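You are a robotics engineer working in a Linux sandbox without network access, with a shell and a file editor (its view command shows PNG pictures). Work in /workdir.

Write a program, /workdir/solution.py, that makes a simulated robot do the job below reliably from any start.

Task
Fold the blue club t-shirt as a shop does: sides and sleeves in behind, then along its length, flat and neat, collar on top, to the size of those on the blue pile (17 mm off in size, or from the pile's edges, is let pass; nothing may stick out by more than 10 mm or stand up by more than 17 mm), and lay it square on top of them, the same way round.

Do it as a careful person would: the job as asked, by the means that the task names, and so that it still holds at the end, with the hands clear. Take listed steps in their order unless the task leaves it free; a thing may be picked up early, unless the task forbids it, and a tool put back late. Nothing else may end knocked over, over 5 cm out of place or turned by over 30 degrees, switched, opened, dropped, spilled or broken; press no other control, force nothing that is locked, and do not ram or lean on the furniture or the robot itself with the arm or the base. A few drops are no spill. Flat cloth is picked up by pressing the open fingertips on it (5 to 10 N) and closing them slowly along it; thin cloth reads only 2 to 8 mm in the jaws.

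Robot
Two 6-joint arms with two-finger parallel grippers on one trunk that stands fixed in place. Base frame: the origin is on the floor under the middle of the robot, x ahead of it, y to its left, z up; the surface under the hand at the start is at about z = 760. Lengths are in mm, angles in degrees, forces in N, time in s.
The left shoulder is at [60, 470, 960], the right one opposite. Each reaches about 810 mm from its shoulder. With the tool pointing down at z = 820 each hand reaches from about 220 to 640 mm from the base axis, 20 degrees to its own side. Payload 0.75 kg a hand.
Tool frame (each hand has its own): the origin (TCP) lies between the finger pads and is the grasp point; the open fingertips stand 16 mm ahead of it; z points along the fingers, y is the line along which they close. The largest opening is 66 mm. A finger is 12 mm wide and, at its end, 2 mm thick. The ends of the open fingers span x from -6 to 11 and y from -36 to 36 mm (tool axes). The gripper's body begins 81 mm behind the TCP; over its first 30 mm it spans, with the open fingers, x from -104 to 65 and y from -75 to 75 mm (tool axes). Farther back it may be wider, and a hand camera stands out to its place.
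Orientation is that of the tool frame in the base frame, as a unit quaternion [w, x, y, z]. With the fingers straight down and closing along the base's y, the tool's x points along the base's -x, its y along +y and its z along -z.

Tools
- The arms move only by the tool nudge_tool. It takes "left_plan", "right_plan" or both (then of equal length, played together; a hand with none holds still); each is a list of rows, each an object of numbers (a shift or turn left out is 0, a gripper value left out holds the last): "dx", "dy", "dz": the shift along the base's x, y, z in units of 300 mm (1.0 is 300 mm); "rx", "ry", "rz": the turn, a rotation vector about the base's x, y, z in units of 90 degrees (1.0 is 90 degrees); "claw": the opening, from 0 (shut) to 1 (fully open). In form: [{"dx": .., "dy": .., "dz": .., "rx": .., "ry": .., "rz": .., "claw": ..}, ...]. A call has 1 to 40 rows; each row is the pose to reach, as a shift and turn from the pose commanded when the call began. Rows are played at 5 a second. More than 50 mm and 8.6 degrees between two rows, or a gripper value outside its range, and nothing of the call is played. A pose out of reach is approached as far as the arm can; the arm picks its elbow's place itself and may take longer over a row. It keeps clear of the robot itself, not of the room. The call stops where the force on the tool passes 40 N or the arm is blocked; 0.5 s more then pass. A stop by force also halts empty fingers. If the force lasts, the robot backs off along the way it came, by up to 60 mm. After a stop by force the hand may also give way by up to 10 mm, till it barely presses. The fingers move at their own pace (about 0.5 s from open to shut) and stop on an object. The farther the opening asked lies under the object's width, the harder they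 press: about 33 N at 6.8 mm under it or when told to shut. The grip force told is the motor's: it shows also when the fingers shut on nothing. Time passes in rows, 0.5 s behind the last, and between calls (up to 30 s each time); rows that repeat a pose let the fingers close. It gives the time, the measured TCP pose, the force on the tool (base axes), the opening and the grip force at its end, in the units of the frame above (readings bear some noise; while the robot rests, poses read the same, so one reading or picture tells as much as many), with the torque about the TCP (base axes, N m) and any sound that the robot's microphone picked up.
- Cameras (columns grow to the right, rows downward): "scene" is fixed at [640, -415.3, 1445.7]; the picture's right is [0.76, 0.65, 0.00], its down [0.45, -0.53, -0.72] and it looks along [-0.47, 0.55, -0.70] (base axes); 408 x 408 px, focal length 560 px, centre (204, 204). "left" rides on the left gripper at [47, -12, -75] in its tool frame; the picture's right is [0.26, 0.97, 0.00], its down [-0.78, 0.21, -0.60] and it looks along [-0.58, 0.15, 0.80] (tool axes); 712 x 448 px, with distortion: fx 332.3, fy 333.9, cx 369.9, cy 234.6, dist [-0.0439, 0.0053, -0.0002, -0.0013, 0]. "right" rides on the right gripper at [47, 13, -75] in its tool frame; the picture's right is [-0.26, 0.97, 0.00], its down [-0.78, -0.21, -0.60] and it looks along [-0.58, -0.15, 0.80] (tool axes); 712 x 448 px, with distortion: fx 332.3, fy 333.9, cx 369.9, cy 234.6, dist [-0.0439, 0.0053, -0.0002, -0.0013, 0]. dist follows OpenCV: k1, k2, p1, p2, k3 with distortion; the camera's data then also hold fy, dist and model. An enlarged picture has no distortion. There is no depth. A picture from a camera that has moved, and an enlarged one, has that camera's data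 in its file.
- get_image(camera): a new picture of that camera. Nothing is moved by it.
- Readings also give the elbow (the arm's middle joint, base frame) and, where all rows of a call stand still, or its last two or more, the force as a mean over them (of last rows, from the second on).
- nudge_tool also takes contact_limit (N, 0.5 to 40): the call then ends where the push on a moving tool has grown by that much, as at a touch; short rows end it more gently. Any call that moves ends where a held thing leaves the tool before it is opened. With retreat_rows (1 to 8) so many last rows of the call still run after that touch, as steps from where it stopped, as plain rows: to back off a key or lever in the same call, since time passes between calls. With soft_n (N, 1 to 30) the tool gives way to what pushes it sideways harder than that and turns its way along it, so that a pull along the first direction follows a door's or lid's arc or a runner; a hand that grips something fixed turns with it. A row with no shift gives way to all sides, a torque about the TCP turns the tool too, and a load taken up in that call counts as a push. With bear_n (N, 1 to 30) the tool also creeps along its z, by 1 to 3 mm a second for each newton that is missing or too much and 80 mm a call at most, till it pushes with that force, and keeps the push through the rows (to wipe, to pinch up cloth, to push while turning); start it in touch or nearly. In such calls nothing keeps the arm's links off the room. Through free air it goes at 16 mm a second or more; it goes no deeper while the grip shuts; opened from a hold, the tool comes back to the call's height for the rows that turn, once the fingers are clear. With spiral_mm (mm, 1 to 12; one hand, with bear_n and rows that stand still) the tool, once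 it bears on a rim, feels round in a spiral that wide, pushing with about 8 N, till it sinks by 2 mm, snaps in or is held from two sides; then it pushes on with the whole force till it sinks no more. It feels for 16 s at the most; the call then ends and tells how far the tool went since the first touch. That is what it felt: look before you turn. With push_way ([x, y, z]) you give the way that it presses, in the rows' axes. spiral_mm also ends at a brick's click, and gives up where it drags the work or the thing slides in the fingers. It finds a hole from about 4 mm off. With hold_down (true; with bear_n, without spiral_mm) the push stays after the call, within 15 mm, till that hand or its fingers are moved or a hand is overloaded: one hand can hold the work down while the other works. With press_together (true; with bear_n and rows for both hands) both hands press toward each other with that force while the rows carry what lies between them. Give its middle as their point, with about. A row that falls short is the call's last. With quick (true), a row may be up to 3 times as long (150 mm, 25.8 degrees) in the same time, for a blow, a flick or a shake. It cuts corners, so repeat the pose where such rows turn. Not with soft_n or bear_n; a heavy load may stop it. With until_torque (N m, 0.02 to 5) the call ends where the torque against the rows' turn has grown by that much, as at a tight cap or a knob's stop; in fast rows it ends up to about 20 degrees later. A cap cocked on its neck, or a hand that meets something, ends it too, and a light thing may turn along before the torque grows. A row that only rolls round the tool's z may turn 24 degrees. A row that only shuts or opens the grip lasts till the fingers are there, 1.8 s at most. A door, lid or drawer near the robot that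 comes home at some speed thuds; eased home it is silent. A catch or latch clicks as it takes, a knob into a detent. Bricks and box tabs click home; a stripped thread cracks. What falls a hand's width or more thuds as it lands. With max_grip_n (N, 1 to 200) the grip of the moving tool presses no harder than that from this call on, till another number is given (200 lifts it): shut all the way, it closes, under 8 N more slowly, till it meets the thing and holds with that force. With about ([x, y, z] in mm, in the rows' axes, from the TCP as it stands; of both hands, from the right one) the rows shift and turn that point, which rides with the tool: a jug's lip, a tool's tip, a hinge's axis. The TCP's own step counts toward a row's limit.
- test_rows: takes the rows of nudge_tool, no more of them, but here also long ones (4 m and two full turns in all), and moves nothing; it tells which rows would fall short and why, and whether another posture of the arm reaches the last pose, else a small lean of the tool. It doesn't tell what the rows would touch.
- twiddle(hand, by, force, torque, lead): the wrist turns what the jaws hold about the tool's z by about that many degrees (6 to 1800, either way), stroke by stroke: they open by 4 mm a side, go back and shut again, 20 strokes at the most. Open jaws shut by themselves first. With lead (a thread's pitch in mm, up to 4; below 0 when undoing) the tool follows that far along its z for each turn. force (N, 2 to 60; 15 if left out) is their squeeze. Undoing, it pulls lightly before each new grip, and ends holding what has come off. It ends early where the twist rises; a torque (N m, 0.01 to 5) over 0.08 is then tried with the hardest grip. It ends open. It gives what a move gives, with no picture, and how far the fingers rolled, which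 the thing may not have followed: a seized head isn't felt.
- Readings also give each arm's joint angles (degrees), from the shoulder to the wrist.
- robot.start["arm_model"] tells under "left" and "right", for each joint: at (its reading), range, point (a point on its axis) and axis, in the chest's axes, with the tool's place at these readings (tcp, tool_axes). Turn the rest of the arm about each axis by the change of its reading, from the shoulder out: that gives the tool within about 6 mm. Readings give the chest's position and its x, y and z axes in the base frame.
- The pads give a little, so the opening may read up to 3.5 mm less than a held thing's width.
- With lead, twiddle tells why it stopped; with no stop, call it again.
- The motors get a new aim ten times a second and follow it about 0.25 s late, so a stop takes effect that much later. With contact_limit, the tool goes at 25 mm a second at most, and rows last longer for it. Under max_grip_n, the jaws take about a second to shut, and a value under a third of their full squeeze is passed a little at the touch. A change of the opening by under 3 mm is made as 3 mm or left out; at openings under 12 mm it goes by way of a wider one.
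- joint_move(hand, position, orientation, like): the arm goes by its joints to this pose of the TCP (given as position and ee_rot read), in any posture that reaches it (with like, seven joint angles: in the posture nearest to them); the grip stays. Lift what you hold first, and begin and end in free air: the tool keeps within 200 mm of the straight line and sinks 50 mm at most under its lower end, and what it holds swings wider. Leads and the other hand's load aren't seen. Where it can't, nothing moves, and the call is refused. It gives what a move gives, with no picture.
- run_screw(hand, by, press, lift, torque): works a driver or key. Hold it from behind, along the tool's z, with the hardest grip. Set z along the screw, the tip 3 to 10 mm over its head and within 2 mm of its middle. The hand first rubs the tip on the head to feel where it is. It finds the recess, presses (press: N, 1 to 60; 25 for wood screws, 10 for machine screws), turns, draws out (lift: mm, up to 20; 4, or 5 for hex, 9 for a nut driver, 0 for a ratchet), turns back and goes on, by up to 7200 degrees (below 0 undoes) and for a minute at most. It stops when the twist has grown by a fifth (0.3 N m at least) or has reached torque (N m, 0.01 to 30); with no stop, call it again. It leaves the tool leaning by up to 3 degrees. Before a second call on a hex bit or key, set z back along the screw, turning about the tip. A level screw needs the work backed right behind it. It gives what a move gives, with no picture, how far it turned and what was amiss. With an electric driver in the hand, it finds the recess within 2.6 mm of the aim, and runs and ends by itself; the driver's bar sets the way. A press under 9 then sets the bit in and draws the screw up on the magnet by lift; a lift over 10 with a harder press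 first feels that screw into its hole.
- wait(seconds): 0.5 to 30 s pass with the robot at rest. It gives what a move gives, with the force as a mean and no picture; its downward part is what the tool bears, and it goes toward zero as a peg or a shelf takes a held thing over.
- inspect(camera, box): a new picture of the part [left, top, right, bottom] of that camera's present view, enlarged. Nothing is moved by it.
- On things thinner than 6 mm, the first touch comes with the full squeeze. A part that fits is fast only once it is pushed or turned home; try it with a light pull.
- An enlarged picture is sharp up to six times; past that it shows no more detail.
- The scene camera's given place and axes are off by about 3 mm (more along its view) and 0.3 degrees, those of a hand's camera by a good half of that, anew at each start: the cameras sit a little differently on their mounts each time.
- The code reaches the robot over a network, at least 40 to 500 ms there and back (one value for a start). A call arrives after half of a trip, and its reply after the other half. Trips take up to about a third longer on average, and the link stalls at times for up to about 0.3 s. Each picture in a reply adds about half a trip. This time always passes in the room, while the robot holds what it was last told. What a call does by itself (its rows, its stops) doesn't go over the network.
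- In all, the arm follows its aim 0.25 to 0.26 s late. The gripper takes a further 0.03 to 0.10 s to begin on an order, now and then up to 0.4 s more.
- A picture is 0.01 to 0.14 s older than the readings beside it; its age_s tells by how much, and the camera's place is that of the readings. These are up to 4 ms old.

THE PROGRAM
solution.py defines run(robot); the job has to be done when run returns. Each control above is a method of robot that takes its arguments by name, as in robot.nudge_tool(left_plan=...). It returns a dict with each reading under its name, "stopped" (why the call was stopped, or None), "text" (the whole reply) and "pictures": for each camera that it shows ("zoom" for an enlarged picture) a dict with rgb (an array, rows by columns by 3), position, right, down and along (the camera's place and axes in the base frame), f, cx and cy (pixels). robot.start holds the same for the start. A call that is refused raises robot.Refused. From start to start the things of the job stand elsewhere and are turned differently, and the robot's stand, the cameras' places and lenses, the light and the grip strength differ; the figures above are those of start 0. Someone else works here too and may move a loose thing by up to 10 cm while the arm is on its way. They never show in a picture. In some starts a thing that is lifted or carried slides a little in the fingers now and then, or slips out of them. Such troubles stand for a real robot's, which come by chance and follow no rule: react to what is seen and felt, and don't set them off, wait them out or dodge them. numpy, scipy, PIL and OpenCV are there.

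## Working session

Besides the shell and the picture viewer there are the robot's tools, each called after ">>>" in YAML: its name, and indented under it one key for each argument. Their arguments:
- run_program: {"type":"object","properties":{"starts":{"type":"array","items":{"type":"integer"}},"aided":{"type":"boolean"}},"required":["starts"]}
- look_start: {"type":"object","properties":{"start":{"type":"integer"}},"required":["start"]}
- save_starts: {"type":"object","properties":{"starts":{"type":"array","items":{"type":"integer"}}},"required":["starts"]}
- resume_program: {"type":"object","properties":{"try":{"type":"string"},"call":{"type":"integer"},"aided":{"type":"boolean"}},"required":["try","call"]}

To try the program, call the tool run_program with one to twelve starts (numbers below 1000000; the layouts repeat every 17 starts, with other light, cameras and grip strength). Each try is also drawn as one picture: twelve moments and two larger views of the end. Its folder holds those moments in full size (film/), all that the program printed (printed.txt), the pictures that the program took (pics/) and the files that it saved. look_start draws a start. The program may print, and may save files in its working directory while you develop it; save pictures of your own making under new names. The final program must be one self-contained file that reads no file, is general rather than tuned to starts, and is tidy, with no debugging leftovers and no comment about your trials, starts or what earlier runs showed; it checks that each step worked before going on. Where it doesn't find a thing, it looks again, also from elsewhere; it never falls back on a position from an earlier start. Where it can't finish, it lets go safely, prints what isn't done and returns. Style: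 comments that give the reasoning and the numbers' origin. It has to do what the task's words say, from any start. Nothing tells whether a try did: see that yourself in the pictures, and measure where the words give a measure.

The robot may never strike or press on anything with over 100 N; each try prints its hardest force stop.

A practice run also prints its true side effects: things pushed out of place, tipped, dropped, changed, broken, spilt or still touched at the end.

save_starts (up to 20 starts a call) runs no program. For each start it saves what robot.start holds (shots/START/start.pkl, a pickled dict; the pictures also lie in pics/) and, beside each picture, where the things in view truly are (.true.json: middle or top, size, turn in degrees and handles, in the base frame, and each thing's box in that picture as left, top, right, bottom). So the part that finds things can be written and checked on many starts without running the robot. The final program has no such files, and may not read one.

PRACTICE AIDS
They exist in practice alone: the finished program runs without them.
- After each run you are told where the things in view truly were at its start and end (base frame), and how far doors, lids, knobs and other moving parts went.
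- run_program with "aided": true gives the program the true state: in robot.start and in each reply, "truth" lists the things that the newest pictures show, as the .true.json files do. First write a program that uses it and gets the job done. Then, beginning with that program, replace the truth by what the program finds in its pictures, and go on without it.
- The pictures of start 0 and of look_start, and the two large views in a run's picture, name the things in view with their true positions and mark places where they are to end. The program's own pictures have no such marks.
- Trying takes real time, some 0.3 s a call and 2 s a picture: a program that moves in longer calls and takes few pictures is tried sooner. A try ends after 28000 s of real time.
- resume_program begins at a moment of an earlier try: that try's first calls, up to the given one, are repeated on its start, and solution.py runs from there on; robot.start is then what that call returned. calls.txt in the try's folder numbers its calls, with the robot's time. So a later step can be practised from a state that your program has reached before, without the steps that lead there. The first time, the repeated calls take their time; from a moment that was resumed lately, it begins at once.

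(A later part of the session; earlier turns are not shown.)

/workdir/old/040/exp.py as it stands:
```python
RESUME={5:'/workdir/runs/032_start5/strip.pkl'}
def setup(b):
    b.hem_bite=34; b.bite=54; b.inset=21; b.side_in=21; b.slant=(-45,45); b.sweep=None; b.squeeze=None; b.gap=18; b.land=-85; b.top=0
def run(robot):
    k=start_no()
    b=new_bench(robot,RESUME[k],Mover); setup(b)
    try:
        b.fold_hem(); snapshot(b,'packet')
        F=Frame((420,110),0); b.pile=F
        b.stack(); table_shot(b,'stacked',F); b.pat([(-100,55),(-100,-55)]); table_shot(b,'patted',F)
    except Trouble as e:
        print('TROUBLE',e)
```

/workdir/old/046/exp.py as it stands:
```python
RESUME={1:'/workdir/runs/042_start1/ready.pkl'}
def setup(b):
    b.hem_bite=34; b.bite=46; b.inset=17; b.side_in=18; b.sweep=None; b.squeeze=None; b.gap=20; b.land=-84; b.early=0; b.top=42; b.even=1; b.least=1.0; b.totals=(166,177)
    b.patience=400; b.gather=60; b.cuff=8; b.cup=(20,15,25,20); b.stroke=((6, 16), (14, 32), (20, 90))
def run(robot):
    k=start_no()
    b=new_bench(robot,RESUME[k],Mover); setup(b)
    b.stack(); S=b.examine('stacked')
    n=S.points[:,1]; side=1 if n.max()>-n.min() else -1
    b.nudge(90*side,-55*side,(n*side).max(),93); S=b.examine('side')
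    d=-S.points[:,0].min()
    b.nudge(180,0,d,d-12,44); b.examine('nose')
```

```bash
cd /workdir; ls; wc -l src/*.py exp.py; cat mk.sh; cat exp.py
```

```text
crop.py
exp.py
exp_land.py
exp_v.py
fake.py
lib0.py
mk.sh
mont.py
o0.py
off.py
old
old_c_arm.py
old_c_arm2.py
old_xlib.py
pics
probe.py
res.sh
runs
seq.py
shots
solution.py
src
st.sh
start0
t1.py
t10.py
t11.py
t12.py
t13.py
t14.py
t15.py
t16.py
t17.py
t18.py
t19.py
t2.py
t20.py
t21.py
t22.py
t23.py
t24.py
t25.py
t26.py
t27.py
t28.py
t29.py
t3.py
t30.py
t31.py
t32.py
t33.py
t34.py
t35.py
t36.py
t37.py
t38.py
t39.py
t4.py
t40.py
t41.py
t42.py
t43.py
t44.py
t45.py
t46.py
t47.py
t48.py
t49.py
t5.py
t50.py
t51.py
t52.py
t53.py
t54.py
t55.py
t56.py
t57.py
t58.py
t59.py
t6.py
t60.py
t7.py
t8.py
t9.py
t_body.py
t_body2.py
t_lag.py
t_map.py
t_reach.py
t_survey.py
v
var.sh
xlib.py
    70 src/a_head.py
   241 src/b_view.py
   409 src/c_arm.py
   318 src/d_sight.py
    67 src/dbg.py
   212 src/e_cloth.py
   294 src/f_fold.py
   156 src/g_pile.py
   173 src/h_stack.py
    29 exp.py
  1969 total
#!/bin/bash
# ./mk.sh [exp]: practice program (library + debugging aids + experiment);  ./mk.sh final: the clean program
cd /workdir
if [ "$1" = final ]; then cat src/[a-z]_*.py | grep -v '#D$' > solution.py
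else cat src/[a-z]_*.py src/dbg.py xlib.py ${1:-exp.py} > solution.py; fi
python3 -c "import ast;ast.parse(open('/workdir/solution.py').read())"; date
GIVE_UP=520; LAST_ROUND=430
if start_no()%2: FAR_ARC=((0.92,(28,42)),((0.55,0.5),(52,92)),(0,(62,108)),(-0.55,(42,72)),(-1,(10,19)))
_sq=Stacker.square_up
def square_up(self):
    global LAST_ROUND
    LAST_ROUND=5000
    try: _sq(self); print('ACCEPTED t=%d'%self.rig.clock)
    finally: LAST_ROUND=430
    if self.rig.clock<430: raise Botched('again for practice')
Stacker.square_up=square_up
_st=Stacker.stack
def stack(self):
    if self.rig.clock>640: raise SystemError('enough')
    _st(self)
Stacker.stack=stack
_nu=Stacker.nudge
def nudge(self,*a):
    if self.rig.clock>720: raise SystemError('enough')
    _nu(self,*a)
Stacker.nudge=nudge
_run=run
def run(robot):
    _LOG['model']={k:robot.start[k] for k in ('arm_model','chest position')}
    home=Stacker.bring_home
    def bh(self):
        if self.rig.clock<640: home(self); self.look(['left']); shirt_report(self,'home')
    Stacker.bring_home=bh
    try: _run(Spy(robot))
    except SystemError: print('enough')
```

```bash
cd /workdir; cat src/f_fold.py
```

```text
# ---------------------------------------------------------------- spreading and folding

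HALF_WIDTH = 92.0
PACKET_LENGTH = 222.0
HEM_PINCH, SHOULDER = np.array([12.0, 149.0]), np.array([361.0, 158.0])
DOWN_SLEEVE = unit(SLEEVE_TIP - SHIRT[4])
SHOULDER_BITE = 60.0
HEM_GAP = 21.0
FAR_ARC = ((0.9, (20, 30)), (0.45, (36, 65)), (0, (42, 78)), (-0.55, (32, 58)), (-1, (10, 19)))
LAST_ROUND = 2400.0
GIVE_UP = 3200.0


class Folder(Bench):
    """Spreads the shirt and folds it on the table."""

    spreads = 0   # how often it has been spread from a heap

    def left_bound(self):
        """The y up to which the shirt and the left hand may go without touching the pile."""
        return min(self.pile(PILE_OUTLINE)[:, 1].min() - 55, 60.0)

    def line_out(self, pick, leftward=False):
        """Lay the shirt in a line, from the first tip that `pick` names and the right hand reaches."""
        def choose():
            return first(self.stances({"right": (spot, bearing(out))}) for spot, out in pick())

        self.take(choose, {"right": 42.0})
        self.lay_line(leftward)
        snapshot(self, 'line', state=False)  #D

    def line_ends(self):
        return self.stances({hand: (spot, bearing(out)) for hand, (spot, out) in zip(HANDS, self.sight.ends())})

    def diagonal(self):
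        """A shirt that was laid by both sleeves has its hem flat and far: the poses that take the hem's
        left corner, or the side as near to it as the arm reaches, and the right sleeve. Else None."""
        lie = Lie(self.sight, cut(SHIRT, (200, 0), (1, 0)))
        print('DBG T', round(lie.misfit, 1), round(lie.frame.angle))  #D
        if lie.misfit > 4.5 or abs(wrap(lie.frame.angle - 180)) > 30:
            return None
        tip, out = self.sight.tip(heading(-110))
        spots = (lie.frame((d, -HEM_PINCH[1] + 4)) for d in np.arange(HEM_PINCH[0], 150, 8))
        return first(self.stances({"left": (spot, -40), "right": (tip, bearing(out))}, 40) for spot in spots)

    def open_out(self, choose):
        """Take the shirt by two far tips and lay it toward the robot: a sleeve comes to lie flat on the far side."""
        self.take(choose, both(36.0))
        left, right = (self.rig.pose(hand).tip[:2] for hand in HANDS)
        lying, laid = Frame(left, bearing(right - left)), Frame((max(self.edge + 20, 270.0), self.left_bound()), -90)
        hold = Hold(self, lying)
        d = hold.d
        hold.move((lying, d, 0, 70), (laid, d, 365, 370), stay=3)
        hold.move((laid, d, 365, 345), (laid, d, 30, 32), (laid, d, 0, 20), step=30)
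        self.let_go(both(30.0))
        self.survey()
        snapshot(self, 'open')  #D

    def hem_spots(self, frame, radius, inset=0.0):
        """Where to pinch the hem's far corner, then spots farther in for an arm that falls short;
        none if the corner isn't within `radius` of its place."""
        corner = np.array([0, SHIRT_SIDE])
        found = self.sight.corner(frame(corner), unit((-1, 1)) @ frame.axes, radius)
        return [] if found is None else [found + (HEM_PINCH - corner + (inset, -by)) @ frame.axes for by in (0, 10, 20, 30)]

    def far_side(self):
        """The lie of a far side that is flat, with its hem on the left, and the poses that take it; else None."""
        lie, side = flat_side(self.sight) or (None, 0)
        if lie is None:   # the sleeve may be rumpled, and yet the body lie flat and square
            lie = Lie(self.sight, between(200, -60))
            print('DBG second', round(lie.misfit, 1), lie.front, round(lie.frame.angle))  #D
            side = int(lie.misfit < 6.2 and abs(wrap(lie.frame.angle + 90)) < 25)
        if side == 1 and abs(wrap(lie.frame.angle + 90)) < 75:
            frame = lie.frame
            shoulder = frame(SHOULDER + DOWN_SLEEVE * SHOULDER_BITE / 2), frame.angle + bearing(DOWN_SLEEVE) - 90
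            poses = first(self.stances({"left": (spot, frame.angle), "right": shoulder}, wrap(-90 - frame.angle))
                          for spot in self.hem_spots(frame, 120))
            return poses and (lie, poses)
        return None

    def turn_over(self):
        """Hang the shirt by the hem's corner and the shoulder of its far side and lay it toward the robot.

        If it comes to lie on its face, that side is folded over at once, and True is returned.
        """
        lies = []

        def choose():
            lie, poses = self.far_side() or (None, None)
            lies.append(lie)
            return poses

        openings = {"left": 34.0, "right": SHOULDER_BITE}
        self.take(choose, openings)
        lying, fold = lies[-1].frame, lies[-1].front
        # Once it is folded, the left hand has to reach the hem's far corner, and both hands need room side by side.
        laid = Frame((max(self.edge + 105, 420.0) if fold else max(self.edge + 140, 400.0), min(self.left_bound(), 48.0)), -90)
        hold = Hold(self, lying)
        d = HEM_PINCH[0] + np.array([0, min(SHOULDER[0] - HEM_PINCH[0] + 3, np.ptp(hold.d) + 40)])
        print('DBG side hold', hold.d, hold.n, d, 'lying', round(lying.angle), fold)  #D
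        middle = Frame((lying((0, SHIRT_SIDE)) + laid((0, 215))) / 2, -90 + wrap(lying.angle + 90) / 2)
        drop = np.array([0, 24])
        hold.move((lying, hold.d, hold.n - drop, 60), (middle, d, 0, 250 + drop), (laid, d, (215, 270), 405 + drop), stay=3)
        lay = (laid, d, (215, 270), 385 + drop), (laid, d, 185, 288 + drop), (laid, d, -70, 65 + drop)
        if fold:
            hold.move(*lay, (laid, d, (-122, -140), (40, 55)), step=25)
            more = np.array([14.0 * (abs(wrap(lying.angle + 90)) < 10), 0])
            hold.lower(*((laid, d - (0, 10 * share), n + more * share, height) for share, n, height in
                         ((0.3, (-90, -88), (42, 62)), (0.7, (-60, -35), (32, 50)), (1, (-42, 0), (20, 34)), (1, (-36, -4), (10, 13)))))
            dbg_hang(self, 'over', at(laid((200, 0)), 30), 240)  #D
        else:
            hold.move(*lay, (laid, d, -135 - drop, 20), step=25)
        self.let_go(openings)
        self.survey()
        snapshot(self, 'turn')  #D
        return fold

    def near_fold(self, frame):
        """How far from the shirt's middle the near fold lies, at the hem and at the sleeve's tip, and how crooked it is."""
        ds = np.arange(20.0, 380, 10)
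        widths = np.array([self.sight.reach(frame((d, -HALF_WIDTH)), -frame.axes[1], 45) + HALF_WIDTH for d in ds])
        line = np.polyfit(ds, widths, 1)
        return np.polyval(line, (HEM_PINCH[0], SLEEVE_TIP[0])), np.abs(widths - np.polyval(line, ds)).max()

    def half_folded(self):
        """The lie of the shirt on its face with a neat near fold; None if it lies otherwise."""
        lie = Lie(self.sight, between(200, -70))
        widths, crooked = self.near_fold(lie.frame)
        print('DBG half', round(lie.misfit, 1), lie.front, lie.frame.origin, round(lie.frame.angle), widths, round(crooked))  #D
        neat = lie.misfit < 4.7 and np.abs(widths - (82, 88)).max() < 20 and crooked < 12
        return lie if neat and not lie.front else None

    def loose_tips(self):
        """The tip that stands off from the line last held, as hanging from that one unrolls the rest; then others."""
        sight = self.sight
        (left, _), (right, _) = sight.ends()
        way = across(unit(left - right))
        off = (sight.points - left) @ way
        return [sight.tip(way * np.sign(off.max() + off.min()))] + self.right_tips()

    def right_tips(self):
        return [self.sight.tip(heading(way), 18) for way in (-90, -135, 180)]

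    def sleeve_tips(self):
        """The tip of a sleeve that lies flat, if there is one."""
        lie, side = flat_side(self.sight) or (None, 0)
        return [(lie.frame((SLEEVE_TIP - (3, 14)) * (1, side)), np.array([0, side]) @ lie.frame.axes)] if lie else []

    def take_off(self):
        """Lay the shirt from the pile on the table again, by what hangs down onto the table or else by its middle."""
        spots = iter(self.pile([(40, -40), (-30, -40), (0, 20)]))

        def choose():
            spot = next(spots)
            return self.stances({"right": (spot, bearing(spot - self.rig.arms["right"].shoulder[:2]))}, height=PILE_TOP)

        if self.sight.area > LEAST_AREA / 2:
            self.line_out(self.right_tips)
        else:
            self.take(choose, {"right": 42.0}, height=4.0)
            self.lay_line()
        self.loaded, self.spreads = False, 0
        snapshot(self, 'off', state=False)  #D
        self.see_pile()
        self.survey()

    def open_up(self):
        """From any heap: lay it in a line, in another from that line's free end, and then flat by both ends."""
        if self.loaded or self.sight.area < LEAST_AREA:
            self.take_off()
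        if self.sleeve_tips():
            self.line_out(lambda: self.sleeve_tips() + self.right_tips())
        elif self.spreads % 2:
            self.line_out(self.loose_tips, leftward=True)
        else:
            self.line_out(self.loose_tips if self.spreads else self.right_tips)
            self.line_out(lambda: self.sight.ends())
        self.spreads += 1
        self.open_out(self.line_ends)

    def fold_near(self):
        """Work the shirt on, by what lies flat of it, till it lies face down with its near side folded in."""
        for _ in range(7):
            if self.rig.clock > GIVE_UP:
                break
            if self.far_side():
                if self.turn_over() and self.half_folded():
                    return
            elif self.diagonal():
                self.open_out(self.diagonal)
            else:
                self.open_up()
        raise Trouble("the shirt has not come to lie flat")

    def fold_far(self):
        """Roll the far side over, low, by the hem's corner and the sleeve's tip, till the strip is as wide as the pile."""
        frames = []

        def choose():
            lie = self.half_folded()
            if lie is None:
                raise Trouble("the near fold has come undone")
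            frame = lie.frame
            frames.append(frame)
            tip = self.sight.corner(frame(SLEEVE_TIP), unit((0.2, 1)) @ frame.axes, 55)
            sleeve = None if tip is None else tip + (-5, -8) @ frame.axes, frame.angle
            return first(self.stances({"left": (spot, frame.angle), "right": sleeve}) for spot in self.hem_spots(frame, 32, 5))

        self.take(choose, both(32.0))
        frame = frames[-1]
        hold = Hold(self, frame)
        d, fold = hold.d + (-1, 4), np.clip((166, 177) - self.near_fold(frame)[0], (66, 70), (75, 105)) + (14, 19)
        print('DBG far', 'hold', hold.d, hold.n, 'fold', fold)  #D
        flap = hold.n - fold
        hold.lower(*((frame, d, fold + flap * np.array(share), height) for share, height in FAR_ARC))
        self.rig.grip({"left": 30.0, "right": 20.0})
        self.rig.go(*({hand: self.rig.pose(hand).shifted(np.r_[-frame.axes[1] * on, up]) for hand, (on, up) in zip(HANDS, ways)}
                      for ways in (((3, 14), (14, 4)), ((6, 40), (36, 6)), ((8, 95), (44, 90)))), step=14, fine=True)
        self.survey(8.0)
        snapshot(self, 'strip')  #D

    def sides(self, frame, ds):
        """The n of the folded shirt's two sides at each d: the right one, then the left one."""
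        return np.array([[side * (self.sight.reach(frame((d, side * 85)), frame.axes[1] * side, 50) + 85) for side in (-1, 1)] for d in ds])

    def end(self, frame, d, way, ns):
        """The d of the folded shirt's end near `d` at each n; `way` is 1 toward the collar, else -1."""
        return np.array([d + way * self.sight.reach(frame((d, n)), frame.axes[0] * way, 55) for n in ns])

    def centred(self, frame, ds):
        """The frame moved onto the line midway between the sides."""
        slope, offset = np.polyfit(ds, self.sides(frame, ds).mean(1), 1)
        return Frame(frame((0, offset)), frame.angle + np.degrees(slope))

    def strip(self):
        """The frame of the shirt with both sides folded in, from the middle of its hem; its collar is on the right."""
        frame = Lie(self.sight, between(86, -86), whole=True).frame
        frame = frame if abs(wrap(frame.angle + 90)) < 90 else Frame(frame((SHIRT_LENGTH - 10, 0)), frame.angle + 180)
        ds = np.arange(20, 381, 20)
        frame = self.centred(frame, ds)
        sides, ns = self.sides(frame, ds), np.arange(-60, 61, 10)
        print('DBG strip', frame.origin, round(frame.angle), 'widths', np.ptp(sides, axis=1)[::3], 'hem', self.end(frame, 0, -1, ns)[::3], 'collar', self.end(frame, 410, 1, np.arange(-75, 76, 15)))  #D
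        if np.abs(sides).max() > 103 or np.abs(sides[ds > 200]).min() < 70 or np.ptp(sides[0]) < 135:
            raise Trouble("the sides are not folded in straight")
        return frame

    def fold_hem(self):
        """Lift the hem, draw the strip toward the middle of the table by it, and lay the hem on the shoulders."""
        frames = []

        def choose():
            frame = self.strip()
            frames.append(frame)
            ns = self.sides(frame, (15, 25, 35)).mean(0) + (14, -14)
            return self.stances({hand: (frame((d + 12, n)), frame.angle + 90) for hand, d, n in zip(HANDS, self.end(frame, 0, -1, ns), ns)})

        self.take(choose, both(34.0), 1.2)
        lying, ns, ds = frames[-1], np.arange(-75.0, 76, 5), np.arange(320.0, 385, 4)
        ends = self.end(lying, 410, 1, ns)
        shoulders, top = np.vstack([np.c_[ends, ns]] + [np.c_[ds, side] for side in self.sides(lying, ds).T]), ends.mean()
        hold = Hold(self, lying)
        # The pinch that lies farther in has less cloth below it; both must pull alike, or the strip swerves.
        n, ahead = hold.n + (-2, 2), hold.d - hold.d.mean()
        # The packet is to lie as far to the right as the left hand can bring the hem.
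        reach = lying([(top - HEM_GAP - by, n[0]) for by in range(300)]) - self.rig.arms["left"].shoulder[:2]
        drawn = np.argmax((np.linalg.norm(reach, axis=1) < 718) & (reach[:, 1] > -675))
        laid = Frame(lying((-drawn, 0)), lying.angle)
        print('DBG hem', 'hold', hold.d, hold.n, 'laid', laid.origin, laid.angle, 'top', top)  #D
        hold.move((lying, hold.d, n, 45), (lying, ahead - 25, n, 120), (laid, 92 + 0.7 * ahead, n, 190 - 0.7 * ahead), step=22, stay=1)
        hold.move(*((laid, d, n, height - 0.7 * ahead) for d, height in ((125, 178), (200, 150), (280, 110))), step=22)
        views = self.look(HANDS)
        dump_views('hemmid', views, laid=(laid.origin, laid.angle), edge=self.edge, shoulders=shoulders)  #D
        laid, _ = follow(laid, shoulders, views, 5.0, np.mgrid[-45:46:1.5, -45:46:3].reshape(2, -1).T)
        land = top - HEM_GAP - ahead / 2
        hold.lower((laid, land - 25, n - 4, 60), (laid, land, n - 4, 22), step=22)
        self.let_go(both(34.0))
        self.survey(8.0)
        snapshot(self, 'packet')  #D

    def packet(self, slack=0.0):
        """The frame of the folded shirt, from the middle of its fold toward the collar, and its length."""
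        box = mirrored([(0, 90), (PACKET_LENGTH - 10, 90)])
        frame = Lie(self.sight, box, whole=True).frame
        frame = Frame(frame(box.mean(0)), -90 + wrap(2 * (frame.angle + 90)) / 2)
        ds, ns = np.arange(-80, 71, 10), np.arange(-60, 61, 10)
        frame = self.centred(frame, ds)
        fold, collar, sides = self.end(frame, -110, -1, ns), self.end(frame, 110, 1, ns), self.sides(frame, ds)
        print('DBG packet', frame.origin, round(frame.angle), 'width', np.ptp(sides, axis=1)[::3], 'fold', fold[::3], 'collar', collar)  #D
        length = collar.max() - fold.mean()
        if abs(length - 217) > 16 + slack or np.abs(sides).max() > 105 + slack:
            raise Trouble("the folded shirt is not of the pile's size")
        return Frame(frame((fold.mean(), 0)), frame.angle), length
```

```bash
cd /workdir; cat src/h_stack.py src/g_pile.py
```

```text
# ---------------------------------------------------------------- onto the pile

# The pile's shirts reach so far from their middle toward the collar, the left, the fold and the right (mm).
PILE_REACH = np.array([112.0, 94.0, 114.0, 94.0])
SHIRT_THICKNESS = PILE_TOP / 2
MOST_OFF, MOST_TAG, MOST_RISE = 17.0, 10.0, 17.0   # the task's limits: size and edges, sticking out, standing up
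# A picture that shows none of what is sought may also end in an empty array or a fit that fails.
MISHAPS = (Trouble, ValueError, IndexError, cv2.error)


class Botched(Trouble):
    """The shirt lies on the pile, but not as asked; it has to be folded anew."""


class Stacker(Mover):
    """Lays the folded shirt on the pile, and checks it there."""

    def stack(self):
        """Hang the packet by the corners of its fold and lay it on the pile, toward the robot, with the collar trailing."""
        packets = []

        def choose():
            frame, length = self.packet(slack=10.0)
            packets.append((frame, length))
            ns = self.sides(frame, (25, 35, 45)).mean(0) + (18, -18)
            spots = [frame((np.median(self.end(frame, 0, -1, n * np.linspace(0.55, 1, 7))) + 13, n)) for n in ns]
            # On so thick a packet the fingertips ride up, and by 7 mm away from their shoulder.
            spots = [spot + 7 * unit(self.rig.arms[hand].shoulder[:2] - spot) for hand, spot in zip(HANDS, spots)]
            print('DBG spots', frame.local(spots).round().tolist())  #D
            return self.stances({hand: (spot, frame.angle + 90) for hand, spot in zip(HANDS, spots)},
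                                wrap(self.pile.angle + 180 - frame.angle) + 35, 90)

        def carry(*places, **options):
            self.rig.go(*(hold.cupped(frame, d, n, *rest) for frame, d, *rest in places), linked=True, **options)
            self.check_hold(HANDS)

        self.packet()
        self.fetch_pile()
        self.survey(8.0)
        snapshot(self, 'ready')  #D
        self.take(choose, both(42.0), 1.0, 1.0)
        lying, length = packets[-1]
        hold = Hold(self, lying)
        # The pinch that lies farther in has less cloth below it: that hand stays lower, and nearer the collar.
        n, ahead, free = hold.n + (-2, 2), hold.d - hold.d.mean(), length - 8
        print('DBG flip hold', hold.d, hold.n, 'length', length)  #D
        # The frame of the landing: from the fingertips' last place, away from the collar.
        laid = Frame(self.pile((hold.d.mean() + 11 - length / 2, 0)), self.pile.angle + 180)
        middle = Frame((lying((0.3 * free, 0)) + laid((-free, 0))) / 2, lying.angle + wrap(laid.angle - lying.angle) / 2)
        high = PILE_TOP + free + 20 - ahead
        carry((lying, hold.d, 45), (lying, 0.17 * free + 0.7 * ahead, 0.6 * free - 0.7 * ahead), (lying, 0.28 * free, 0.9 * free - ahead),
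              (lying, 0.3 * free, high), (middle, 0, high, 1, 20), (laid, -225, high - 4, 1, 20), step=22, stay=2)
        dbg_hang(self, 'hang')  #D
        way = (-235, 205, 1), (-228, 165, 1), (-190, 150, 1), (-130, 128, 1), (-75, 95, 1), (-30, 55, 0.5), (0, 19, 0.2)
        carry(*((laid, d - ahead * max(1 + d / 200, 0), PILE_TOP + height - ahead * min(height / 200, 1), cup, 20)
                for d, height, cup in way), step=18)
        print('DBG landed', {h: (self.pile.local(self.rig.pose(h).tip), self.rig.pose(h).tip[2] - 802, self.rig.pose(h).axes[:, 2], round(self.rig.pose(h).facing())) for h in HANDS})  #D
        dbg_hang(self, 'landed', at(self.pile((-60, 0)), 60), 150)  #D
        self.loaded = True
        self.rig.grip(both(22.0))
        self.rig.go(*({hand: self.rig.pose(hand).shifted(np.r_[laid.axes[0] * out, up], 30.0) for hand in HANDS}
                      for out, up in ((12, 5), (26, 10), (40, 18), (50, 35), (52, 90))), step=14, fine=True)

    def examine(self):
        """The shirt on the pile, seen twice from above and from both sides."""
        rig, pile, left = self.rig, self.pile, self.rig.arms["left"]
        park, views = outlook(OVER_PILE)["right"], []
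        for turn in (-125, 0):
            rig.go({"left": left.gaze(at(pile.origin, PILE_TOP + 25), turn, -26, 400), "right": park})
            views += self.look(["left"])
        low = at((self.edge + 130, min(pile.origin[1] - 300, -60)), 40)
        low = Pose(low, tool_axes(bearing(pile.origin - low[:2]), 38), JAWS)
        rig.go({"left": Pose(at(pile((0, 270)), 230), tool_axes(pile.angle - 100, 15), JAWS), "right": low.shifted(UP * 150, JAWS)})
        views += self.look(HANDS)
        rig.go({"right": low})
        views += self.look(["right"])
        rig.go({"right": low.shifted(UP * 150, JAWS)}, {"right": park})
        exam_report(self, views)  #D
        return Stacked(views, pile)

    def nudge(self, way, along, start, end):
        """Push the shirt on the pile in by one edge, from `start` to `end`; `way` points out of that edge."""
        rig, pile, out = self.rig, self.pile, heading(way)
        straight = bearing(pile(out * end) - rig.arms["left"].shoulder[:2])
        facing = straight + wrap(2 * (pile.angle + way - straight)) / 2

        def beside(far, above=0.0):
            return {"left": Pose(at(pile(out * (far + 7) + across(out) * along), PILE_TOP + 4 + above), tool_axes(facing), 56.0)}

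        end -= 15   # the cloth gives by that much before it slides
        rig.go(beside(start + 18, 85))
        rig.look("left")
        rig.go(beside(start + 16))
        rig.settle({"left": beside(start + 10)["left"].tip}, 1.5, 1)
        rig.go(beside(end), step=8, fine=True)
        rig.settle({"left": beside(end)["left"].tip}, 1.5, 1)
        print('DBG nudged', way, along, start, end, pile.local(rig.pose("left").tip), rig.pose("left").tip[2] - 760)  #D
        rig.go(beside(end + 14, 4), beside(start + 10, 85), fine=True)

    def square_up(self):
        """Check the shirt on the pile against the task's measures; where it lies off the middle, push it there."""
        # The pictures are good to some millimetres, which are kept in hand till time gets short.
        margin = np.interp(self.rig.clock, (0.4 * LAST_ROUND, LAST_ROUND), (4.0, 0.0))
        for nudges in range(3):
            seen = self.examine()
            over = seen.reach - PILE_REACH
            if seen.askew is None or abs(seen.askew) > 12 - margin:
                raise Botched("the shirt's print does not lie square as the pile's does")
            if seen.height > SHIRT_THICKNESS + MOST_RISE + 1.5 * (4 - margin):
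                raise Botched("the shirt stands up by %.0f mm" % (seen.height - SHIRT_THICKNESS))
            if np.abs(over[:2] + over[2:]).max() > MOST_OFF + 1 - margin:
                raise Botched("the shirt's size is off the pile's by %s mm" % (over[:2] + over[2:]))
            if np.abs(over).max() <= MOST_OFF - 1.25 * margin and seen.tags.max() <= MOST_TAG - margin / 2:
                return
            # How far each side is to go in. The collar can't be pushed: it would ruck up.
            shifts = np.maximum((over - np.roll(over, 2)) / 2, seen.tags - 4) * (0, 1, 1, 1)
            side = np.argmax(shifts)
            if nudges == 2 or shifts[side] < 4:
                break
            way = SIDES[side]
            self.nudge(way, np.clip(seen.farthest(way), -55, 55) * (way != 180), seen.reach[side], seen.reach[side] - shifts[side])
        raise Botched("the shirt's edges are off the pile's by %s mm" % over)

    def recover(self):
        """After a mishap: let go, take the hands away, and see where things are."""
        self.put_down()
        self.park()
        if not self.loaded:
            with suppress(Trouble):
                self.see_pile()
        self.survey()
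        snapshot(self, 'trouble', state=False)  #D

    def work(self):
        """Do the steps in turn. Each begins by checking that the shirt lies as it needs it, so a step that has
        failed is tried once more; after that the shirt is spread again."""
        steps = (self.open_up, self.fold_near, self.fold_far, self.fold_hem, self.stack, self.square_up)
        step, failed, upset = 0, None, False
        step = getattr(self, 'first', 0)  #D
        while step < len(steps):
            try:
                if upset:
                    self.recover()
                upset = False
                steps[step]()
                step += 1
            except MISHAPS as mishap:
                print("%s: %s" % (steps[step].__name__.replace("_", " "), mishap))
                dbg_trouble(mishap)  #D
                upset = True
                if step >= 2 and failed != step and not isinstance(mishap, Botched):
                    failed = step
                elif self.rig.clock > (LAST_ROUND if self.loaded else GIVE_UP):
                    raise
                else:
                    step, failed = int(step >= 2), None


def run(robot):
    job = Stacker(robot)
    try:
        job.look_round()
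        job.work()
    except MISHAPS as mishap:
        print("Not done: the shirt does not lie folded on the pile as asked (%s)." % mishap)
        job.put_down()
    try:
        job.bring_home()
    except MISHAPS as mishap:
        print("Not done: the pile is not back in its place (%s)." % mishap)
    with suppress(Trouble):
        job.park()

# ---------------------------------------------------------------- the pile

SHARPEST = 0.24   # degrees a millimetre: two fingertips steer the pile round a radius of 240 mm


def pushed(poses, face, length, turn):
    """Where piles (rows of x, y, angle) get by an arc; `face` is the push's way from the collar's, in degrees."""
    way = np.radians(poses[..., 2] + face + turn / 2)
    return poses + np.stack(np.broadcast_arrays(length * np.cos(way), length * np.sin(way), turn), -1)


def points_of(poses, points):
    """Points of the pile for each of many poses: an array of poses by points by x and y."""
    cos, sin = (f(np.radians(poses[:, 2:])) for f in (np.cos, np.sin))
    d, n = np.asarray(points, float).T
    return np.stack([poses[:, :1] + d * cos - n * sin, poses[:, 1:2] + d * sin + n * cos], -1)


def push_spot(poses, face, gap):
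    """Where the fingertips stand to push these piles, so far off their side."""
    way = np.radians(poses[..., 2] + face)
    half = np.where(face % 180, PILE_WIDTH, PILE_LENGTH) / 2 + 8   # the lower shirt stands out a little
    return poses[..., :2] - np.stack([np.cos(way), np.sin(way)], -1) * np.expand_dims(half + gap, -1)


def least_lean(outward, loaded):
    """The fingertips lead a push. Where it goes toward the shoulder (`outward` is the cosine) they may trail,
    which gives more reach, unless the hand would then meet the shirt on the pile."""
    return 10.0 if loaded else np.minimum(30.0 * outward, 10.0)


def pose_of(frame):
    return np.r_[frame.origin, wrap(frame.angle)]


class Mover(Folder):
    """Slides the pile to where both hands reach it, and back."""

    home = None   # the pile's x, y and angle before the first push

    def overreach(self, poses, face, loaded):
        """By how much these pushes are out of reach of level fingertips; tilted, one would push the upper shirt alone."""
        left, way = self.rig.arms["left"], np.radians(poses[:, 2] + face)
        arm, way = push_spot(poses, face, 0) - left.shoulder[:2], np.c_[np.cos(way), np.sin(way)]
        along = np.sum(arm * way, 1)
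        leans = np.radians(least_lean(along / np.linalg.norm(arm, axis=1), loaded)), np.radians(45)
        back = np.clip(along, *((left.hand + TIP[2]) * np.sin(lean) for lean in leans))
        return np.maximum(np.linalg.norm(arm - way * back[:, None], axis=1) - (left.upper + left.fore - 14), 0)

    def push(self, face, length, turn):
        """Push the pile along an arc with both open fingertips, low on one of its sides."""
        rig, start, left = self.rig, pose_of(self.pile), self.rig.arms["left"]

        def place(share, gap):
            pile = pushed(start, face, length * share, turn * share)
            return push_spot(pile, face, gap), pile[2] + face

        # Pushing toward its own shoulder the hand goes backward, as the wrist can't roll that far.
        turns = [wrap(way - bearing(spot - left.shoulder[:2])) for spot, way in (place(share, 0) for share in (0, 0.5, 1))]
        backward = np.abs(turns).max() > 125
        # The tips must meet the lower shirt, or the upper one slides on it. Pushing outward, the soft arm sags.
        lowest = max(3.0, 5 + 5 * heading(turns[1])[0])

        def behind(share, gap, height):
            spot, way = place(share, gap)
            leans = np.array(sorted(np.arange(least_lean(heading(turns[1])[0], self.loaded), 46, 2.0), key=lambda lean: abs(lean - 20)))
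            axes = tool_axes(way + 180 * backward, -leans if backward else leans)
            return {"left": Pose(at(spot, height), axes[np.argmax(np.minimum(left.spare(at(spot, height), axes), 0))], JAWS)}

        def low():
            """The height for the hand's present tilt, after a look at the cover."""
            located = rig.look("left").located
            print('DBG low', located, rig.pose("left").tip, round(lowest, 1), round(33 * rig.pose("left").axes[2, 1], 1))  #D
            return lowest + JAWS / 2 * abs(rig.pose("left").axes[2, 1])

        done = 0.0
        self.set_pile(None)   # it is no obstacle now
        with suppress(Trouble):   # if the push is stopped, the next look at the pile tells how far it has got
            rig.go(behind(0, 35, 120), behind(0, 35, 55))
            low()
            rig.go(behind(0, 35, 24), step=12)
            height = low()
            rig.settle({"left": behind(0, 28, height + 1)["left"].tip}, 2, 1)
            for part in np.array_split(np.linspace(0, 1, 2 + int(length / 20)), 1 + int(length / 80)):
                rig.go(*(behind(share, 0, height) for share in part), step=8, fine=True)
                height, done = low(), part[-1]
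        end = pushed(start, face, length * done, turn * done)
        print('DBG pushed', face, length, turn, end, 'done', done)  #D
        self.set_pile(Frame(end[:2], end[2]))
        back = np.r_[-heading(end[2] + face), 0.0]
        rig.go(*({"left": rig.pose("left").shifted(back * away + UP * up)} for away, up in ((22, 8), (35, 120))))
        self.see_pile()

    def next_push(self, miss, right_bound, faces):
        """The first of the one or two pushes that leave the least `miss` (mm, for rows of poses). The pile is
        kept on the table, left of `right_bound`, and no farther out than it stood, where other things lie."""
        box = mirrored([(-111, 92), (111, 92)])
        farthest = points_of(self.home[None], box)[..., 0].max() + 10

        def trespass(poses):
            x, y = points_of(poses, box).T
            return 5 * np.max([self.edge + 8 - x.min(0), x.max(0) - farthest, right_bound - y.min(0), 0 * x[0]], 0)

        legs = np.array([(face, length, length * SHARPEST * steer) for face in faces
                         for length in np.arange(0, 310, 10.0) for steer in np.linspace(-1, 1, 9 if length else 1)])
        sides, moved = legs[:, 0], legs[:, 1] > 0

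        def outcomes(pose):
            """Where each leg takes the pile from this pose, and what it costs."""
            ends = pushed(pose, *legs.T)
            far = np.maximum(*(self.overreach(poses, sides, self.loaded) for poses in (np.broadcast_to(pose, ends.shape), ends)))
            return ends, 0.02 * legs[:, 1] + 0.05 * np.abs(legs[:, 2]) + moved * (9 + np.maximum(far - 10, 0)) + trespass(ends)

        first, costs = outcomes(pose_of(self.pile))
        for i in np.flatnonzero(moved):
            ends, more = outcomes(first[i])
            costs[i] += np.min(more + miss(ends))
        return legs[moved][np.argmin(costs[moved])]

    def fetch_pile(self):
        """Bring the pile within the right hand's reach, about square to the robot and clear of the shirt."""
        shoulder, shirt = self.rig.arms["right"].shoulder[:2], self.sight.points[:, 1].max()

        def miss(poses, slack=0.0):
            far = 0.8 * (np.linalg.norm(points_of(poses, [(112, -80)])[:, 0] - shoulder, axis=1) - 740)
            near = 255 - points_of(poses, mirrored([(-140, 78)]))[..., 0].min(1)
            askew = 3 * (np.abs(wrap(poses[:, 2] - 2)) - 3)
            stranded = 0.9 * self.overreach(poses, 90, True)   # the left hand has to get behind it again
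            return np.maximum(np.array([far, near, askew, stranded]) - slack, 0).sum(0)

        self.see_pile()
        if self.home is None:
            self.home = pose_of(self.pile)
        for pushes in range(6):
            if miss(pose_of(self.pile)[None], 26.0)[0] <= 0:
                return
            if pushes < 5:
                self.push(*self.next_push(miss, shirt + 30, SIDES))
        raise Trouble("the pile could not be brought within reach")

    def bring_home(self):
        """Slide the pile back to where it stood; it is not pushed at its collar, where the shirt would ruck up."""
        def miss(poses):
            return np.linalg.norm(poses[:, :2] - self.home[:2], axis=1) + 1.2 * np.abs(wrap(poses[:, 2] - self.home[2]))

        for pushes in range(7):
            if self.home is None or miss(pose_of(self.pile)[None])[0] <= 26 + 2 * pushes:
                return
            if pushes < 6:
                try:
                    self.push(*self.next_push(miss, -100.0, (0, 90, 270)))
                except Trouble:
                    self.park()
                    self.see_pile()
        raise Trouble("the pile could not be slid back")
```

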